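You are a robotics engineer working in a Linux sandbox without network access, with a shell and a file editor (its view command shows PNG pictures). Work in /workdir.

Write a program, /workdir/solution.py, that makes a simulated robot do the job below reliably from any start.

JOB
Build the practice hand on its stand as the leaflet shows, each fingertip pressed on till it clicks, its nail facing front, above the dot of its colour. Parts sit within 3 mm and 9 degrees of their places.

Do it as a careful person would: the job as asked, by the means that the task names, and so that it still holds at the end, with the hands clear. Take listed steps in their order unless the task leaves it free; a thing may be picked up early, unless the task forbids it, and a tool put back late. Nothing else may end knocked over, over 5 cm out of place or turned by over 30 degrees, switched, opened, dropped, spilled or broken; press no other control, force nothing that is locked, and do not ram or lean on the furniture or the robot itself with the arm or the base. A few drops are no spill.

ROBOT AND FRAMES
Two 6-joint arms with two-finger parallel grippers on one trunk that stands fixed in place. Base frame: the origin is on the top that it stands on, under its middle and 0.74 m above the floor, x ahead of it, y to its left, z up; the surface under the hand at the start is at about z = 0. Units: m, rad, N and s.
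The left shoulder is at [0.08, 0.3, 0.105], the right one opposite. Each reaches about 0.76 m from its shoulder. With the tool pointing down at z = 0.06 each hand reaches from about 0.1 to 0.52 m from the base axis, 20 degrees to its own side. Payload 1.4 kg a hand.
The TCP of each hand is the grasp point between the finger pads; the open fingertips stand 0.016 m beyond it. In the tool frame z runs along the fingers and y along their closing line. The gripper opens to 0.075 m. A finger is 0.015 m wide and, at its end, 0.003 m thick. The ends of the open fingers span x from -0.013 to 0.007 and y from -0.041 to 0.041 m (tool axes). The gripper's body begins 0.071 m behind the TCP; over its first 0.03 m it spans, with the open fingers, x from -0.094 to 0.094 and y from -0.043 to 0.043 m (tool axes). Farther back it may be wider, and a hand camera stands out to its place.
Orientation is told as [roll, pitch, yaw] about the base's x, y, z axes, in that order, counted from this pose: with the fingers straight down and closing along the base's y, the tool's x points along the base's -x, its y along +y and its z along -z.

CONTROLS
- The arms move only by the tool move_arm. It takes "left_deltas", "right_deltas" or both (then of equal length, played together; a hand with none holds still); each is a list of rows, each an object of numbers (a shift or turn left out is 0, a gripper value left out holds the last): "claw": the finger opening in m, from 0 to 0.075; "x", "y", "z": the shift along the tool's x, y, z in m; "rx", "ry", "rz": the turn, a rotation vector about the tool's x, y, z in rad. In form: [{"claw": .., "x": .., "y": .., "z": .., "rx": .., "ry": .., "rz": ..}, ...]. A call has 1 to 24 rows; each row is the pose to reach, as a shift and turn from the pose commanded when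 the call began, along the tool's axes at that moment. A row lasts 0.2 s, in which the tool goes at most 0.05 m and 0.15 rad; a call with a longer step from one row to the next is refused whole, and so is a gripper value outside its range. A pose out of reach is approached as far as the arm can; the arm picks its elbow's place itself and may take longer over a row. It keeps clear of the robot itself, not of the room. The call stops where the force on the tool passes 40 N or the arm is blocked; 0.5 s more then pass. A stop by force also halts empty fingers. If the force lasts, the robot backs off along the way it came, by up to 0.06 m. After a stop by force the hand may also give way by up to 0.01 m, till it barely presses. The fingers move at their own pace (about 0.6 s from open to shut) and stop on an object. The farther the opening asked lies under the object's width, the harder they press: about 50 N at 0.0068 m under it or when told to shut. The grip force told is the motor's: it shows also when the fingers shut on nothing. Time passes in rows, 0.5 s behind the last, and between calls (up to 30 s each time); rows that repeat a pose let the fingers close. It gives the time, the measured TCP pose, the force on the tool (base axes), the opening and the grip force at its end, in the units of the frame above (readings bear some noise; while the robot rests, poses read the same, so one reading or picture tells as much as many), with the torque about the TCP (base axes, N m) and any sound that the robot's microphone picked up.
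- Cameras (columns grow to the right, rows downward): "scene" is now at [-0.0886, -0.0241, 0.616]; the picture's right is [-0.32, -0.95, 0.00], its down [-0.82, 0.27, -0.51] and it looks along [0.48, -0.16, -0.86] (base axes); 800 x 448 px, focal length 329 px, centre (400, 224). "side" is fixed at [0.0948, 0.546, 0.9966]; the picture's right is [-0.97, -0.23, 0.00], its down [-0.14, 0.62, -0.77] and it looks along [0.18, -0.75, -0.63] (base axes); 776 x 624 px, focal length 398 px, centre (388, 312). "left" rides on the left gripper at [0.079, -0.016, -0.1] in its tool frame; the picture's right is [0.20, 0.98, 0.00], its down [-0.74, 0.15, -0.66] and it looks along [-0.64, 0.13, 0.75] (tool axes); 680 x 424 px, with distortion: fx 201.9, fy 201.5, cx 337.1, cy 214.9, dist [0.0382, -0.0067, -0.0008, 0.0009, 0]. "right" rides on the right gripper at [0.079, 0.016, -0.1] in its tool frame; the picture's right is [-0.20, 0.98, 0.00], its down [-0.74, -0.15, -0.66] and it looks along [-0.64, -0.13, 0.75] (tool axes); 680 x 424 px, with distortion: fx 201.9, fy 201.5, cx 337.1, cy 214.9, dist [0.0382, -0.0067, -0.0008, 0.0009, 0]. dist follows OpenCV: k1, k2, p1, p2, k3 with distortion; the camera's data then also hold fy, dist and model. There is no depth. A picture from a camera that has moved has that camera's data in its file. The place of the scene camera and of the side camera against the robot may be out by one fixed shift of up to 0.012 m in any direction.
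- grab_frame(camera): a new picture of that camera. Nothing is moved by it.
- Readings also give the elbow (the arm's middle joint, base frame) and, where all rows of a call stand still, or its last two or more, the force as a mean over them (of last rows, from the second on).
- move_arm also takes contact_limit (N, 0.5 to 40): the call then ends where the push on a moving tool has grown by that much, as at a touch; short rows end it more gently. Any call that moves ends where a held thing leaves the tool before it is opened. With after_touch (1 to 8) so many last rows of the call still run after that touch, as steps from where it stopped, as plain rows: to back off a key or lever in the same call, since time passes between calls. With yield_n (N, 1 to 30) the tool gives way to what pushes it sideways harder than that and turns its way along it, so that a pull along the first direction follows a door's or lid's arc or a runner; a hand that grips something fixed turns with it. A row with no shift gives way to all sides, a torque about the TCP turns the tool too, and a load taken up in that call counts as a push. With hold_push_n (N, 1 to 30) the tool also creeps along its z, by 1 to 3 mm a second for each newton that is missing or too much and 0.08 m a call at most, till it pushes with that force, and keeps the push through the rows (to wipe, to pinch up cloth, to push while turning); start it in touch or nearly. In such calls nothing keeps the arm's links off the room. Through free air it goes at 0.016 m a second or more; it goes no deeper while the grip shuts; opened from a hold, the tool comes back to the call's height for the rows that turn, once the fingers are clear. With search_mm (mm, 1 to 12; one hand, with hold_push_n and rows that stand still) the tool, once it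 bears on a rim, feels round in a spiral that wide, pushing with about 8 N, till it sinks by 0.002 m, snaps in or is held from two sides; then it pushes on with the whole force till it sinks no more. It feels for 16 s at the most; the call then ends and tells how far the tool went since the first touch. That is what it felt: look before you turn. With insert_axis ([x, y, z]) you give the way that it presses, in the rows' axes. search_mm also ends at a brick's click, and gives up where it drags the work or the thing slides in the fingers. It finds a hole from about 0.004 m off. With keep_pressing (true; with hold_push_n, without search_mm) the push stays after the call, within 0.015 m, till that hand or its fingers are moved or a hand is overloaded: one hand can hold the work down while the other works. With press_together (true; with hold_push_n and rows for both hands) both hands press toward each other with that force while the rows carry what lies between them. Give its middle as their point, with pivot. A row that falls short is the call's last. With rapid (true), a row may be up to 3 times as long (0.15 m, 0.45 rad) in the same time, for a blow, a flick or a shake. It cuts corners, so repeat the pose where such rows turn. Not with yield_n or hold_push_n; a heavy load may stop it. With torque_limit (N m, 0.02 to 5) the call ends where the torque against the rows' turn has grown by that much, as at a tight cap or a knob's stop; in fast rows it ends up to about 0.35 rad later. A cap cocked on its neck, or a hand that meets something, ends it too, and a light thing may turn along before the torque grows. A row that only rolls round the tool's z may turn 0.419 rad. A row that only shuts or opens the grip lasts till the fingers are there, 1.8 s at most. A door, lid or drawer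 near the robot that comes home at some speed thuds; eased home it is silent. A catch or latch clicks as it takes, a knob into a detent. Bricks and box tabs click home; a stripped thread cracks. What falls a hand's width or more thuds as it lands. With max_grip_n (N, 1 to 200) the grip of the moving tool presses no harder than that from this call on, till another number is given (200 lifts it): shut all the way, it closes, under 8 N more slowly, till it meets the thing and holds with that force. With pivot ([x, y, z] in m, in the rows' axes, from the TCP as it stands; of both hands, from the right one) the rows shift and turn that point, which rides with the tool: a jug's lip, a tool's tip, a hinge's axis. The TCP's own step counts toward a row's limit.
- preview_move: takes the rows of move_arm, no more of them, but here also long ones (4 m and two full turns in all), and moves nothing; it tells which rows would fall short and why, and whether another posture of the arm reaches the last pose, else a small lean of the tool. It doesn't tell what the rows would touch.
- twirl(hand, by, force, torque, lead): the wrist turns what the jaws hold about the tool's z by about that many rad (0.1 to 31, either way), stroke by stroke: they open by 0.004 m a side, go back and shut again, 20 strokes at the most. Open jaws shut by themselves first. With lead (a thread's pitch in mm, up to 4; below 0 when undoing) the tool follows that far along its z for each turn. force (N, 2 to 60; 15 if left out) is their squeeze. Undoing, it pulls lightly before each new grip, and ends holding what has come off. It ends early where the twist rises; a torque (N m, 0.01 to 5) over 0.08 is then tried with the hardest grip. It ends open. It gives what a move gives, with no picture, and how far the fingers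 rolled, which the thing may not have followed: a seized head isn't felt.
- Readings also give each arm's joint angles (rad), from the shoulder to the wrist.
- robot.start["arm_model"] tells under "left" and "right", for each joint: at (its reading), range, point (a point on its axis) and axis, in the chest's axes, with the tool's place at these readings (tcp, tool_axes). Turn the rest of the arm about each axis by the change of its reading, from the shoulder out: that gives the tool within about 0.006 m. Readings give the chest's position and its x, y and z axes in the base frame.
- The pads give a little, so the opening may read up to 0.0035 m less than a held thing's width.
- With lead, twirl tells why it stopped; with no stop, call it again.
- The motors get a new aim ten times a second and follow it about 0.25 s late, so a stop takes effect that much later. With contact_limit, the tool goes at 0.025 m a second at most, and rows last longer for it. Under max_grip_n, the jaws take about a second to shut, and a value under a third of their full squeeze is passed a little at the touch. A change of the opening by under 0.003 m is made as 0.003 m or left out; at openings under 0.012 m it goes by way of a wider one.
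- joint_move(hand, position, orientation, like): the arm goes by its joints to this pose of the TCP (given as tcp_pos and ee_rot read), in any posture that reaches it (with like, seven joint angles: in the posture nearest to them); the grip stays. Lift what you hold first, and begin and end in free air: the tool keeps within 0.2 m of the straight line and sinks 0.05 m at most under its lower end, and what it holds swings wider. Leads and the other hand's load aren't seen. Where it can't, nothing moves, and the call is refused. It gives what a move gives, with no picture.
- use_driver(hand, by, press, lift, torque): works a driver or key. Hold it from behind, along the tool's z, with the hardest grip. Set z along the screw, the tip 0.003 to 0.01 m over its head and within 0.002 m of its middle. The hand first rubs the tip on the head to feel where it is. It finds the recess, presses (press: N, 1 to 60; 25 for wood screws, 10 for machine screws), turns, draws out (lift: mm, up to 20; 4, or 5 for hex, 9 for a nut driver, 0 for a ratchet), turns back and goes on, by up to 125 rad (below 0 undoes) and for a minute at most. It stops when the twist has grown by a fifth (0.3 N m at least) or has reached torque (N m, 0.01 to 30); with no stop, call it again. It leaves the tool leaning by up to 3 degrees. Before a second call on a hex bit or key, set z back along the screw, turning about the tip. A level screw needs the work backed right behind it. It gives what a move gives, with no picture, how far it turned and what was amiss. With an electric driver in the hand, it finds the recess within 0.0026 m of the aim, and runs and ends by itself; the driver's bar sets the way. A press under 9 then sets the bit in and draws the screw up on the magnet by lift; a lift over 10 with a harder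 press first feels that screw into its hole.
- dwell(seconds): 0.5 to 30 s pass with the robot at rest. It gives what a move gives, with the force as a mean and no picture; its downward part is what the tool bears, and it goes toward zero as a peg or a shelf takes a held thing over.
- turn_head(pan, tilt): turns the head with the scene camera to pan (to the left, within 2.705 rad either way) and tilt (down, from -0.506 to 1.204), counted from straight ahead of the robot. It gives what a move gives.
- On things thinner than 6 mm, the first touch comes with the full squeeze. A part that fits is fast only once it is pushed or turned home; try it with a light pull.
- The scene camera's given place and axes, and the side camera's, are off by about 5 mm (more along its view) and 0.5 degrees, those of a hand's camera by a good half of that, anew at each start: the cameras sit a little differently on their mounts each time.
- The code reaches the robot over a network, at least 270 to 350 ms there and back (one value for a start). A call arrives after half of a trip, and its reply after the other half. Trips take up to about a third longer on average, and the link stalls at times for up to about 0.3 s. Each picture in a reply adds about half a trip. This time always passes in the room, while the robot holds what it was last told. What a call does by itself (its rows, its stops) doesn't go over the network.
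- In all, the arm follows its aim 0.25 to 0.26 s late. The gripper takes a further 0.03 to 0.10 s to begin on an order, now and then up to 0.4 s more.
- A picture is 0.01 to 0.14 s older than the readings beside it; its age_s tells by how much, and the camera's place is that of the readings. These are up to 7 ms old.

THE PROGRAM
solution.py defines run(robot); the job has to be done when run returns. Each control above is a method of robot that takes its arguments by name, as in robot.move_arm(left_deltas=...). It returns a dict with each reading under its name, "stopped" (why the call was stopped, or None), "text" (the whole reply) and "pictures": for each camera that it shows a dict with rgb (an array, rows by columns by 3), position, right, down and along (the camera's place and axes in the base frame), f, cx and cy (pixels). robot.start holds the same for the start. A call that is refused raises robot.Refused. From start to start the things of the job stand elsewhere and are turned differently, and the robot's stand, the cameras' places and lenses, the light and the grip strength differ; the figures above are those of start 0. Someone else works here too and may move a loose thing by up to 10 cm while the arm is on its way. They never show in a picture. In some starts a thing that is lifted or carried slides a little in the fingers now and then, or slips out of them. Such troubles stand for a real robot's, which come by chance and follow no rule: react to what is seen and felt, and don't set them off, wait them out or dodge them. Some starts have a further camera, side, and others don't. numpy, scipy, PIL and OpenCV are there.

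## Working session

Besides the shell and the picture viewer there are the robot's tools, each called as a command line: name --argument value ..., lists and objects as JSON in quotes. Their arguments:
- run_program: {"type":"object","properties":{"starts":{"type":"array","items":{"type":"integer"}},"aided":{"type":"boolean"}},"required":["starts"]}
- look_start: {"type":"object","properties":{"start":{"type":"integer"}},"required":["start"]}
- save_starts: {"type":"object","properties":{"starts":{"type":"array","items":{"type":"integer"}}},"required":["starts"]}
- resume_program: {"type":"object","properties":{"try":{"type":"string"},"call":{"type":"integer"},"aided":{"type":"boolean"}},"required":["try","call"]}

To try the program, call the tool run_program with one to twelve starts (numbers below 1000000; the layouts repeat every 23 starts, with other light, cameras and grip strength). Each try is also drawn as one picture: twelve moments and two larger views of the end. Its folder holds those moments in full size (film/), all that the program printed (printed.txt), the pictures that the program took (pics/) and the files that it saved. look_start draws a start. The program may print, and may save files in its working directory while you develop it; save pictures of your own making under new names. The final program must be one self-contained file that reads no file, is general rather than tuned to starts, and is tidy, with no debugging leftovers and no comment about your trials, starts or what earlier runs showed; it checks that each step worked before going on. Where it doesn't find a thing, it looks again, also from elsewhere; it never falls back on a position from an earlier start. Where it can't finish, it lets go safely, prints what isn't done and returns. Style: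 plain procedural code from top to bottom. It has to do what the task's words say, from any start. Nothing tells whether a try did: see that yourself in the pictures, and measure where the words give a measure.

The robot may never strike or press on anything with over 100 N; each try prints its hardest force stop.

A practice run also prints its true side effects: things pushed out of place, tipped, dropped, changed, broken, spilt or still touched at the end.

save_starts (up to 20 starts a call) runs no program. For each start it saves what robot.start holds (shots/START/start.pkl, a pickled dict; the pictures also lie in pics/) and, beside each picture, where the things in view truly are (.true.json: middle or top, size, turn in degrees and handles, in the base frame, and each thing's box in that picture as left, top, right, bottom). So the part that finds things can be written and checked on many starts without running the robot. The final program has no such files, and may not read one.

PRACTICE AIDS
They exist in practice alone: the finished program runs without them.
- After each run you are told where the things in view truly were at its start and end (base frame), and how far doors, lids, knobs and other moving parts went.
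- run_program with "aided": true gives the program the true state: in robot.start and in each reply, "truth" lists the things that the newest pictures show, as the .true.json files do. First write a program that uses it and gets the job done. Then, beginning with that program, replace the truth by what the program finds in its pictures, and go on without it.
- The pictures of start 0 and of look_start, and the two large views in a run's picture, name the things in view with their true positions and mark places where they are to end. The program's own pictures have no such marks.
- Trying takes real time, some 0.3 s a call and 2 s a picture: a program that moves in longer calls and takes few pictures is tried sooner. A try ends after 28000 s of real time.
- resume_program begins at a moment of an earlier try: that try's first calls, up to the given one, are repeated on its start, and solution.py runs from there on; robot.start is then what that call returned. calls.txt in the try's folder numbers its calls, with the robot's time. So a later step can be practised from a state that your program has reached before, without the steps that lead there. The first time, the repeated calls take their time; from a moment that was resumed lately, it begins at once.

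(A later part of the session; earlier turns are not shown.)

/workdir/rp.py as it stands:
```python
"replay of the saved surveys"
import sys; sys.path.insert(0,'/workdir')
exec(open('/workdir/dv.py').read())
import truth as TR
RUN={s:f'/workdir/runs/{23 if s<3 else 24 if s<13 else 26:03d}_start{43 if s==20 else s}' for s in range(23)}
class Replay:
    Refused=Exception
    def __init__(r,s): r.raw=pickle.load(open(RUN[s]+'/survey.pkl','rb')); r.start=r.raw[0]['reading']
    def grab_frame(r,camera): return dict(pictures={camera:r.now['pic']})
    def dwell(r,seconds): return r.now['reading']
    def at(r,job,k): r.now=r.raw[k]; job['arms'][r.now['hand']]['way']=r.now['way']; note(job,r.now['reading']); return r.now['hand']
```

```bash
cd /workdir && export OMP_NUM_THREADS=1 OPENBLAS_NUM_THREADS=1 && (timeout 560 python3 t16.py '[8,20,7,12,14,15,18,2,9,16,17]' > o1 2>&1 & timeout 560 python3 t16.py '[0,1,3,4,5,6,10,11,13,19,21,22]' > o2 2>&1; wait); cat o1 o2
```

```text
8 19s
   palm (loose 92): R t-90 p90 wlie > L t50 p180 SEAT 8.7 3s
   yellow tip: R t-5 p-90 Nup > R t25 p-90 SEAT 5.8 3s
20 14s
   palm (loose 49): NONE 2s
   red tip: R t40 p-90 SEAT 3.3 1s
7 14s
   palm: R t35 p180 Nup > R t15 p-0 SEAT 8.4 3s
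12 16s
   palm: R t45 p180 Nup > R t5 p-0 SEAT 9.6 2s
   thumb (loose 0): L t30 p150 fsock > R t25 p-0 SEAT 6.3 4s
   yellow tip: R t35 p-0 SEAT 3.2 1s
14 43s
   palm (loose 0): R t25 p-0 Nup > R t5 p180 SEAT 8.4 1s
   red tip: R t-25 p-0 SEAT 3.9 1s
   blue tip: R t-25 p-0 SEAT 5.2 1s
   teal tip (loose 91): L t90 p-105 Nlie > R t55 p-90 Nup > R t45 p180 SEAT 16.9 27s
   pink tip: R t-0 p-0 Nup > R t25 p90 SEAT 5.9 3s
   yellow tip: R t-0 p-0 Nup > R t30 p90 SEAT 5.9 3s
15 15s
   wrist (loose 7): R t50 p90 Nup > R t25 p-0 SEAT 4.5 1s
   palm: R t30 p180 Nup > R t10 p-0 SEAT 8.3 1s
   blue tip: R t25 p15 SEAT 5.4 1s
   yellow tip: R t5 p-90 Nup > R t40 p-0 SEAT 6.1 3s
18 14s
   palm: R t50 p180 Nup > R t5 p-0 SEAT 9.0 1s
   red tip (loose 88): L t100 p-90 SEAT 6.2 2s
2 12s

9 16s
   wrist (loose 95): R t-55 p90 Nup > R t10 p180 SEAT 7.0 4s
16 18s
   wrist (loose 94): R t130 p90 Nlie > R t55 p90 Nup > R t20 p180 SEAT 13.4 5s
   teal tip: R t-0 p-90 Nup > R t30 p180 SEAT 5.2 3s
   pink tip: R t25 p-165 SEAT 5.2 1s
17 70s
   thumb (loose 89): L t-80 p-105 Nlie > L t55 p75 Nup > R t20 p180 SEAT 16.7 46s
   blue tip (loose 82): R t-90 p105 Nlie > R t50 p-90 SEAT 15.2 14s
   teal tip: R t25 p-165 SEAT 5.6 2s
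   pink tip: R t45 p-90 SEAT 3.7 1s
   yellow tip (loose 92): R t70 p-90 SEAT 4.8 0s
0 22s
   palm: L t-15 p-0 psock > L t40 p180 SEAT 6.2 1s
   blue tip: R t5 p-0 Nup > L t45 p180 SEAT 6.6 4s
   teal tip: R t10 p-0 Nup > L t45 p180 SEAT 6.4 3s
   pink tip: R t5 p-0 Nup > L t45 p180 SEAT 5.8 3s
   yellow tip: R t5 p-0 Nup > L t45 p180 SEAT 6.8 3s
1 30s
   thumb (loose 88): R t90 p105 Nlie > R t45 p105 fsock > R t25 p180 SEAT 13.1 15s
   teal tip: R t-0 p-0 Nup > R t25 p90 SEAT 5.9 3s
   pink tip: R t-0 p90 Nup > R t30 p90 SEAT 5.9 3s
3 26s
   palm: L t5 p-0 psock > R t40 p-0 SEAT 4.6 1s
   thumb (loose 88): R t55 p-135 Nlie > L t80 p-150 SEAT 9.4 11s
   teal tip (loose 92): R t55 p-90 Nup > R t40 p-0 SEAT 7.9 3s
   yellow tip (loose 92): R t55 p-90 Nup > R t40 p-0 SEAT 8.1 3s
4 16s
   wrist (loose 94): R t-50 p-90 Nup > R t20 p-0 SEAT 6.5 3s
   yellow tip (loose 91): R t55 p-75 Nup > R t35 p-0 SEAT 9.5 3s
5 24s
   thumb (loose 90): R t55 p-135 Nlie > L t55 p-135 SEAT 9.0 8s
   blue tip: R t-0 p-0 Nup > R t25 p-90 SEAT 6.1 3s
   teal tip: R t10 p-0 Nup > L t50 p180 SEAT 6.3 3s
   pink tip (loose 92): R t70 p-90 Nlie > R t55 p-90 SEAT 10.2 3s
   yellow tip (loose 92): R t60 p-90 SEAT 4.5 0s
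6 49s
   palm: L t-10 p-0 psock > R t30 p-0 SEAT 5.1 1s
   blue tip: R t-0 p-0 Nup > L t55 p180 SEAT 7.5 10s
   teal tip: R t10 p-0 Nup > L t55 p180 SEAT 6.7 9s
   pink tip (loose 91): R t-80 p90 Nlie > L t70 p-90 SEAT 12.7 13s
   yellow tip: R t10 p-0 Nup > L t55 p180 SEAT 7.3 8s
10 23s
   blue tip: R t-0 p90 Nup > L t45 p-90 SEAT 6.8 4s
   teal tip: R t25 p-0 Nup > L t45 p-90 SEAT 7.0 3s
   pink tip (loose 91): R t90 p-90 Nlie > L t50 p-90 SEAT 11.2 5s
   yellow tip: R t-0 p90 Nup > L t50 p-90 SEAT 6.7 3s
11 20s
   red tip: R t30 p90 SEAT 4.9 1s
   teal tip (loose 92): R t-100 p90 Nlie > L t55 p-90 SEAT 12.6 6s
   pink tip: R t-0 p-0 Nup > R t35 p-0 SEAT 5.4 3s
   yellow tip: R t45 p90 SEAT 3.2 1s
13 20s
   thumb (loose 89): R t55 p-165 Nup > R t20 p180 SEAT 8.9 6s
   blue tip: R t45 p-0 SEAT 3.0 1s
   teal tip: R t40 p-0 SEAT 3.1 1s
   yellow tip (loose 89): R t55 p-75 Nup > R t40 p-0 SEAT 11.0 5s
19 23s
   red tip: R t-0 p90 Nup > L t45 p180 SEAT 5.7 3s
   blue tip: R t5 p-0 Nup > R t25 p-90 SEAT 5.9 3s
   teal tip: R t5 p-0 Nup > R t40 p-90 SEAT 6.6 3s
   pink tip: R t10 p-0 Nup > R t40 p-90 SEAT 6.8 4s
   yellow tip: R t5 p-0 Nup > R t50 p-90 SEAT 6.6 3s
21 17s
   thumb (loose 0): R t-45 p-150 SEAT 5.6 3s
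   teal tip: L t50 p90 SEAT 5.2 1s
   pink tip: R t5 p-90 Nup > R t30 p180 SEAT 5.3 3s
22 41s
   teal tip (loose 92): L t90 p-105 Nlie > R t50 p-90 Nup > R t25 p180 SEAT 16.2 28s
   pink tip: R t5 p-90 Nup > R t25 p180 SEAT 5.0 2s
```

```bash
cd /workdir && ls && wc -l src/* && cat t16.py && cat t27.py
```

```text
__pycache__
armdata.pkl
armfit.py
armfit2.py
armfit3.py
ba.py
ba0.pkl
ba1.pkl
body1.pkl
calib.py
calib2.py
cams0.pkl
cv.py
dev.py
dv.py
e1.py
e2.py
e3.py
ed.py
final.py
gripcams.pkl
gv.pkl
kz.py
kz2.py
kz3.py
kz4.py
kz5.py
kz6.py
kz7.pkl
kz7.py
kz8.py
kzbox.pkl
kzfit.pkl
lg.py
lib0.py
ls.py
mk.py
mkviews.py
o1
o2
old
par.json
pics
pl.sh
rp.py
rs.py
runs
sba.py
shapes0.py
shots
showpar.py
sl.py
solution.py
src
st
start0
sv.py
sv1.pkl
sv2.pkl
sv_last.pkl
svv.py
t1.py
t10.py
t11.py
t12.py
t13.py
t14.py
t15.py
t16.py
t17.py
t18.py
t19.py
t2.py
t20.py
t21.py
t22.py
t23.py
t24.py
t25.py
t26.py
t27.py
t28.py
t29.py
t3.py
t30.py
t31.py
t32.py
t33.py
t34.py
t35.py
t4.py
t5.py
t6.py
t7.py
t8.py
t9.py
tl.py
truth.py
tv.py
v
views0.pkl
views1.pkl
xl.py
zv.py
    83 src/a_math.py
    92 src/b_arm.py
   162 src/c_sight.py
    37 src/d_view.py
   133 src/e_shapes.py
   340 src/f_track.py
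   151 src/g_room.py
   139 src/h_move.py
   104 src/i_plan.py
   180 src/i_regrip.py
    40 src/j_find.py
   168 src/j_plates.py
   167 src/j_spots.py
   259 src/k_hands.py
   118 src/m_run.py
  2173 total
exec(open('/workdir/rp.py').read())
ORDER=['wrist','palm','thumb','little finger','ring finger','index finger','long finger','red tip','blue tip','teal tip','pink tip','yellow tip']
def stand_at(job,h,q): job['arms'][h].update(read=q-misreading(job['arms'][h]),sag=0*q,way=0*q)
def desc(G): return 't%.0f p%.0f'%(np.degrees(np.arctan2((-G[2,0]),-G[2,2])),np.degrees(np.arctan2(-G[0,1],G[1,1])))
def pdesc(p): return 'SEAT' if p['final'] else str(p['on'])[:1]+('sock' if p['socket'] else 'up' if p['seat'][2,2]>.9 else 'lie')
def loaded(s):
    job,shots=pickle.load(open(f'st/{s}b.pkl','rb')); TP=true_poses(TR.things(s))
    job.update(tried=[],placed=set(),done=set())
    for h in HANDS: stand_at(job,h,PARKED[h]); job['arms'][h].setdefault('refused',[])
    for n in STORES:
        if job['things'][n]['pose'] is None and n in TP: put(job,n,None,where(job,'stand')@inverse(TP['stand'])@TP[n],doubt(1,1))
    return job
if __name__=='__main__':
  for s in eval(sys.argv[1]):
    job=loaded(s); out=[]; t00=time.time()
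    for n in ORDER:
        t0=time.time(); P=plan_moves(job,n)
        if len(P)!=1 or P[0][2]['total']>3: out.append('   %s%s: '%(n,' (loose %.0f)'%(np.arccos(where(job,n)[2,2])/DEG) if job['things'][n]['on'] is None else '')+(' > '.join(h[0].upper()+' '+desc(g['tool'])+' '+pdesc(p) for h,g,p in P)+' %.1f'%P[0][2]['total'] if P else 'NONE')+' %.0fs'%(time.time()-t0))
        put(job,n,*SEATS[n],IN_SOCKET)
    print(s,'%.0fs'%(time.time()-t00)); print('\n'.join(out),flush=True)
exec(open('/workdir/rs.py').read())
def feas(job,name,pl,t=''):
    grips=grips_on(name)
    for h in HANDS:
        for obs in (None,surroundings(job,h,[name])):
            c=grip_costs(job,h,name,grips,pl,obs); ok=np.flatnonzero(np.isfinite(c))
            d={}
            for i in ok:
                a,b=desc(grips['tool'][i]).split(); d.setdefault(b,set()).add(int(a[1:]))
            print('  ',t,h,obs is not None,len(ok),{k:(min(v),max(v)) for k,v in d.items()})
def both(job,name):
    on,seat=SEATS[name]; print(name,where(job,name)[:3,3])
    feas(job,name,dict(on=None,seat=where(job,name),final=False,socket=False),'now'); feas(job,name,dict(on=on,seat=seat,final=True,socket=True),'goal')
if __name__=='__main__':
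    for s,name in eval(sys.argv[1]):
        job=loaded(s)
        for n in ORDER[:ORDER.index(name)]: put(job,n,*SEATS[n],IN_SOCKET)
        both(job,name); cmap(job,'v/c%d.png'%s); print([len(resting_places(job,name,where(job,name))) for _ in range(3)])
```

```bash
cd /workdir && cat src/a_math.py src/b_arm.py src/g_room.py
```

```text
"""Build the practice hand on its stand."""
from copy import deepcopy
from itertools import product

import cv2
import numpy as np
from scipy import ndimage
from scipy.spatial import ConvexHull
from scipy.spatial.transform import Rotation

MM = 0.001
DEG = np.pi / 180
EX, EY, EZ = np.eye(3)


# ---------------------------------------------------------------- poses

def turn(v):
    return cv2.Rodrigues(np.array(v, float))[0]


def turn_vector(R):
    return Rotation.from_matrix(R).as_rotvec()


def pose(R=None, p=(0, 0, 0)):
    T = np.eye(4)
    if R is not None:
        T[:3, :3] = R
    T[:3, 3] = p
    return T


def shift(x, y, z):
    return pose(p=(x, y, z))


def spin(axis, angle):
    return pose(turn(axis * angle))


def inverse(T):
    return pose(T[:3, :3].T, -T[:3, :3].T @ T[:3, 3])


def carry(T, points):
    return points @ T[:3, :3].T + T[:3, 3]


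def nudged(T, d):
    """T shifted by d[:3] and turned by d[3:], both in its own axes."""
    return T @ pose(turn(d[3:]), d[:3])


def offset(A, B):
    """The nudge that takes pose A to pose B."""
    D = inverse(A) @ B
    return np.r_[D[:3, 3], turn_vector(D[:3, :3])]


def swing(A, B):
    """The matrix that turns a small nudge of pose A into that of pose B, which rides on A."""
    D = inverse(B) @ A
    R = D[:3, :3]
    return np.block([[R, np.cross(np.eye(3), D[:3, 3]) @ R], [np.zeros((3, 3)), R]])


def moved(T, v):
    return pose(T[:3, :3], T[:3, 3] + v)


def doubt(place, angle, tilt=None, height=None):
    """Standard deviations of a pose, from millimetres and degrees."""
    tilt, height = angle if tilt is None else tilt, place if height is None else height
    return np.array([place * MM, place * MM, height * MM, tilt * DEG, tilt * DEG, angle * DEG])


def norm(v):
    return np.linalg.norm(v, axis=-1)


def unit(v):
    return v / np.maximum(norm(v), 1e-12)[..., None]


# ---------------------------------------------------------------- the arms' geometry

HANDS = ('left', 'right')
SIDE = {'left': 1, 'right': -1}
OTHER = {'left': 'right', 'right': 'left'}
POINTING_DOWN = np.diag([-1.0, 1, -1])
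AXES = (2, 1, 1, 1, 0, 2)
LINKS = np.array([[0, 0, 0.105], [0.02, 0, 0], [0, 0, 0.264], [-0.06, 0, 0.245], [0, 0, 0.0739], [0, 0, 0]])
TCP = shift(0.044, 0, 0.1665)
LOWEST = np.array([-2.58, -1.536, 0.5, -1.536, -1.536, -2.059])
HIGHEST = np.array([2.58, 2.059, 3.054, 1.536, 1.536, 2.059])
MASSES = ((1, [0, 0, 0.13], 1.0), (2, [-0.05, 0, 0.13], 0.9), (3, [0, 0, 0.06], 0.45), (4, [0.04, 0, 0], 0.4), (5, [0, 0, 0.06], 0.8))
FLEX = np.array([0, 0.74, 0.59, 3.8, 10.2, 0]) * 0.001
DROOP = np.array([0, 0.6, 0.4, 1.9, 1.7, 0]) * 0.001
BACKLASH = np.array([2.7, 1.1, 0.1, 0.2, 0.9, 0.3]) * 0.001
STIFFNESS = np.array([80.0, 80, 80, 10, 10, 10])
FOOT = {hand: shift(0.06, 0.3 * SIDE[hand], 0) for hand in HANDS}
PARKED = {hand: np.array([1.2 * SIDE[hand], 0.1, 0.8, 1.3, 0, 0]) for hand in HANDS}
FOOT_LEAN = np.array([5.4, 0.5, -1.5, -1.3, -16.6, 0]) * 0.001
MOUNT = {hand: spin(EZ, (-90 - 11.7 * SIDE[hand]) * DEG) @ spin(EX, 41.06 * DEG) @ spin(EZ, np.pi) for hand in HANDS}
MOUNT = {hand: moved(MOUNT[hand], [0.079, -0.0163 * SIDE[hand], -0.1003]) for hand in HANDS}


def link_frames(foot, q):
    """Poses of the six links, and last of the tool, for joint angles q (..., 6)."""
    frames = [foot]
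    for k, axis in enumerate(AXES):
        a, b = (axis + 1) % 3, (axis + 2) % 3
        step = np.tile(shift(*LINKS[k]), q.shape[:-1] + (1, 1))
        step[..., a, a] = step[..., b, b] = np.cos(q[..., k])
        step[..., b, a], step[..., a, b] = np.sin(q[..., k]), -np.sin(q[..., k])
        frames.append(frames[-1] @ step)
    return frames[1:] + [frames[-1] @ TCP]


def forward(foot, q):
    return link_frames(foot, q)[-1]


def backward(foot, T):
    """Joint angles for the tool poses T (..., 4, 4); nan where they are out of reach."""
    T = inverse(foot) @ T @ inverse(TCP)
    x, y, z = np.moveaxis(T[..., :3, 3], -1, 0)
    swivel = np.arctan2(y, x)
    c, s = np.cos(swivel)[..., None], np.sin(swivel)[..., None]
    out, aside = c * T[..., 0, :3] + s * T[..., 1, :3], c * T[..., 1, :3] - s * T[..., 0, :3]
    pitch = np.arctan2(out[..., 2], T[..., 2, 2]) % (2 * np.pi)
    x = np.hypot(x, y) - LINKS[1, 0] - LINKS[4, 2] * np.sin(pitch)
    z = z - LINKS[0, 2] - LINKS[4, 2] * np.cos(pitch)
    upper, lower = norm(LINKS[2]), norm(LINKS[3])
    bend = (x * x + z * z - upper ** 2 - lower ** 2) / (2 * upper * lower)
    bend = np.arccos(np.where(abs(bend) < 1, bend, np.nan))
    shoulder = np.arctan2(x, z) - np.arctan2(lower * np.sin(bend), upper + lower * np.cos(bend))
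    elbow = bend - np.arctan2(LINKS[3, 0], LINKS[3, 2])
    return np.stack([swivel, shoulder, elbow, pitch - shoulder - elbow, -np.arcsin(aside[..., 2].clip(-1, 1)),
                     np.arctan2(aside[..., 0], aside[..., 1])], -1)


def joint_slopes(foot, q, T):
    """The nudge of pose T, which rides on the tool, for a turn of each joint."""
    return np.array([swing(F, T)[:, 3 + axis] for F, axis in zip(link_frames(foot, q), AXES)]).T


def torques(frames, place, force):
    """The torque about each joint of a force at a place."""
    joints = np.stack([F[..., :3, 3] for F in frames[:6]], -2)
    axes = np.stack([F[..., :3, axis] for F, axis in zip(frames, AXES)], -2)
    return (np.cross(place[..., None, :] - joints, force) * axes).sum(-1)


def loads(q):
    """The torque of the arm's weight about each joint."""
    frames = link_frames(np.eye(4), q)
    return sum(torques(frames, frames[k][..., :3, :3] @ middle + frames[k][..., :3, 3], -9.81 * mass * EZ) * (np.arange(6) <= k)
               for k, middle, mass in MASSES)


def sag(q, effort=0.0):
    """How far the links hang off what their motors read, under their weight and the torques of a push."""
    load = loads(q) - effort
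    return FLEX * load + DROOP * np.tanh(load / 0.1)


def read_tool(reading, hand):
    return pose(Rotation.from_euler('xyz', reading[hand + '_ee_rot']).as_matrix() @ POINTING_DOWN, reading[hand + '_tcp_pos'])


def camera_as_told(picture):
    U, _, V = np.linalg.svd(np.c_[picture['right'], picture['down'], picture['along']])
    return pose(U @ V, picture['position'])


# ---------------------------------------------------------------- keeping clear of things

def jaw_balls():
    balls = []
    for z in (16, 12, 8, 3, -2, -8, -14, -21, -29, -38, -47, -56, -65):
        back, front, thin, thick = (np.interp(z, JAW[:, 0], JAW[:, k]) for k in range(1, 5))
        for t in np.linspace(0, 1, int((front - back) / (5 if z > -15 else 11)) + 2):
            balls += [(back + t * (front - back), y, z, 0) for y in (0, thin + t * (thick - thin))]
    return np.array(balls) * MM


def string_of_balls(a, b, count):
    return np.linspace(a, b, count) * MM


JAW_BALLS = jaw_balls()
BODY_BALLS = np.vstack([string_of_balls((x, -44, -79, 12), (x, 44, -79, 12), 6) for x in (-86, -66, -46, -26, -6)]
                       + [string_of_balls((-44, 0, -110, 34), (-44, 0, -185, 34), 4), string_of_balls((-88, -25, -98, 13), (-88, 25, -98, 13), 3)])
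CAMERA_BALLS = string_of_balls((-15, 0, -135, 8), (65, 16, -120, 8), 6), string_of_balls((88, 17, -113, 24), (0, 0, 0, 0), 1)
LINK_BALLS = {1: np.vstack([string_of_balls((0, 0, 88, 52), (0, 0, 220, 50), 4), np.array([0, 0, 264, 85]) * MM]),
              2: string_of_balls((-55, 0, 20, 42), (-60, 0, 245, 38), 7),
              3: string_of_balls((-15, 0, 74, 34), (-80, 0, 74, 34), 3)}
NO_LOAD = np.zeros((0, 4))
# The robot stops an arm whose outline would enter one of its own zones; each is given by two ends and a radius (mm).
JAW_OUTLINE = np.vstack([string_of_balls((0, -2, 10, 5), (-55, 16, -42, 0), 4), string_of_balls((-2, 6, -28, 9), (-5, 14, -65, 13), 2)])
BODY_OUTLINE = np.vstack([string_of_balls((-76, y, -64, 19), (-5, y, -65, 13), 3) for y in (-24, 24)]
                         + [string_of_balls((-75, 0, -96, 15), (-45, 0, -180, 30), 4), string_of_balls((-18, 0, -126, 0), (85, 19, -111, 12), 4)])
ARM_ZONES = [((4, -74, 39), (4, 74, 39), 42), ((10, 0, -4), (10, 0, -2), 59), ((11, 0, 19), (-11, 0, 279), 42), ((10, 0, -10), (-100, 0, 200), 90)]
POLE_ZONES = [((3, 0, 0), (3, 0, 28), 55), ((20, 0, 22), (-185, 0, 532), 36)]
SHUNNED = 0.02  # a posture at which an arm was stopped is kept this far off
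CELL = 0.02  # the grid of the map of things that are no part of the job


def gripper_balls(hand, gap):
    """Balls (x, y, z, radius) that cover the gripper, in the tool's axes."""
    jaw = JAW_BALLS + [0, gap / 2, 0, 0]
    return np.vstack([jaw, jaw * [1, -1, 1, 1], BODY_BALLS, np.vstack(CAMERA_BALLS) * [1, -SIDE[hand], 1, 1]])


def balls_at(T, balls):
    places = balls[:, :3] @ np.swapaxes(T[..., :3, :3], -1, -2) + T[..., None, :3, 3]
    return np.concatenate([places, np.broadcast_to(balls[:, 3:], places.shape[:-1] + (1,))], -1)


def arm_balls(foot, q):
    frames = link_frames(foot, q)
    return np.concatenate([balls_at(frames[k], balls) for k, balls in LINK_BALLS.items()], -2)


def distance(lofts, points):
    """How far points lie outside the lofts; below zero inside."""
    nearest = np.full(len(points), np.inf)
    x, y, z = points.T
    for rows in lofts:
        a, b, r, x0, y0 = (np.interp(z, rows[:, 0], rows[:, k]) if np.ptp(rows[:, k]) else rows[0, k] for k in range(1, 6))
        u, v = abs(x - x0) - a + r, abs(y - y0) - b + r
        side = np.hypot(np.maximum(u, 0), np.maximum(v, 0)) + np.minimum(np.maximum(u, v), 0) - r
        end = np.maximum(rows[0, 0] - z, z - rows[-1, 0])
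        nearest = np.minimum(nearest, np.hypot(np.maximum(side, 0), np.maximum(end, 0)) + np.minimum(np.maximum(side, end), 0))
    return nearest


def obstacle(shape, T, margin=0.0):
    return dict(lofts=shape['lofts'], middle=carry(T, shape['centre']), radius=shape['radius'], back=inverse(T), margin=margin)


def clearance(obstacles, balls, enough=0.03):
    """For each set of balls (sets, balls, 4) the least room to the obstacles, up to what is enough."""
    room = np.full(len(balls), enough)
    middle = balls[..., :3].mean(1)
    radius = (norm(balls[..., :3] - middle[:, None]) + balls[..., 3]).max(1)
    for thing in obstacles:
        reach = thing['radius'] + thing['margin'] + enough
        near = np.flatnonzero(norm(middle - thing['middle']) < radius + reach)
        row, column = np.nonzero(((balls[near, :, :3] - thing['middle']) ** 2).sum(-1) < (balls[near, :, 3] + reach) ** 2)
        if len(row):
            close = balls[near[row], column]
            np.minimum.at(room, near[row], distance(thing['lofts'], carry(thing['back'], close[:, :3])) - close[:, 3] - thing['margin'])
    return room


def post(x, y, low, high, radius):
    """An upright cylinder as an obstacle."""
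    half = (high - low) / 2
    lofts = [loft([(-half, radius, radius, radius), (half, radius, radius, radius)])]
    return obstacle(dict(lofts=lofts, centre=np.zeros(3), radius=np.hypot(half, radius)), shift(x, y, low + half))


def rides_on(job, name, carrier):
    while name not in (carrier, None, *HANDS):
        name = job['things'][name]['on']
    return name == carrier


def surroundings(job, hand, without=()):
    """The things that an arm has to keep clear of."""
    return job['room'] + [obstacle(SHAPES[name], where(job, name), 0.008 * (name == 'leaflet')) for name in known(job)
                          if name not in without and not rides_on(job, name, hand)]


def load_of(job, hand):
    """Points on the part that a hand holds, as balls in the tool's axes."""
    name = job['arms'][hand]['holds']
    if name is None:
        return NO_LOAD
    bulk = SHAPES[name]['bulk']
    _, keep = np.unique(np.rint(bulk / 0.005), axis=0, return_index=True)
    return np.c_[carry(job['things'][name]['pose'], bulk[keep]), np.zeros(len(keep))]


def zone_room(balls, T, zone):
    """The least room of each set of balls to a zone that lies at T."""
    a, b = (T[..., None, :3, :3] @ (np.array(end) * MM) + T[..., None, :3, 3] for end in zone[:2])
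    along = np.clip(((balls[..., :3] - a) * (b - a)).sum(-1) / norm(b - a) ** 2, 0, 1)
    return (norm(balls[..., :3] - a - along[..., None] * (b - a)) - balls[..., 3]).min(-1) - zone[2] * MM


def room_in_robot(hand, read, gap, load):
    """The room that an arm has to the robot's own zones while the other one is parked; the last centimetre counts for little."""
    own, other = link_frames(FOOT[hand], read), link_frames(FOOT[OTHER[hand]], PARKED[OTHER[hand]])
    jaw = JAW_OUTLINE + [0, gap / 2, 0, 0]
    tool = balls_at(own[-1], np.vstack([jaw, jaw * [1, -1, 1, 1], BODY_OUTLINE * [1, -SIDE[hand], 1, 1], load[::12]]))
    arm = np.concatenate([tool, arm_balls(FOOT[hand], read)], -2)
    rooms = [zone_room(tool, T, zone) for T, zone in zip([FOOT[hand], *own[:2]], ARM_ZONES)]
    rooms += [zone_room(arm, T, zone) for T, zone in zip([FOOT[OTHER[hand]], *other[:3], np.eye(4), np.eye(4)], ARM_ZONES + POLE_ZONES)]
    return np.maximum(np.min(rooms, 0) - 0.007, np.min(rooms, 0) / 4)


def ease_at(job, hand, q):
    """How far the joints are from the ends of their ranges."""
    read = q - misreading(job['arms'][hand])
    return np.nan_to_num(np.minimum(read - LOWEST, HIGHEST - read).min(-1))


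def room_for(job, hand, q, gap, load, obstacles, enough=0.03):
    """The room that an arm has at joint angles q (n, 6), with this opening and load; -1 out of range."""
    room, ease, read = np.full(len(q), -1.0), ease_at(job, hand, q), q - misreading(job['arms'][hand])
    fine, foot, balls = np.flatnonzero(ease > 0.005), foot_of(job, hand), np.vstack([gripper_balls(hand, gap), load])
    for k in range(0, len(fine), 200):
        rows = fine[k:k + 200]
        tool = forward(foot, q[rows])
        sets = balls_at(tool, balls), arm_balls(foot, q[rows])
        above_table = [(b[..., 2] - b[..., 3] - sample(job['clutter'], b[..., :2] / CELL + 50)).min(1) for b in sets]
        wrist = carry(inverse(foot), (tool @ inverse(TCP))[:, :3, 3])
        off_axis = wrist[:, 0] * np.cos(q[rows, 0]) + wrist[:, 1] * np.sin(q[rows, 0]) - 0.045
        refused = [norm((read[rows] - each) * JOINT_REACH) - SHUNNED for each in job['arms'][hand]['refused']]
        around = [clearance(obstacles, b, enough) for b in sets] + [room_in_robot(hand, read[rows], gap, load)]
        room[rows] = np.min([*around, *above_table, off_axis, 0.9 * ease[rows], *refused], 0)
    return room
```

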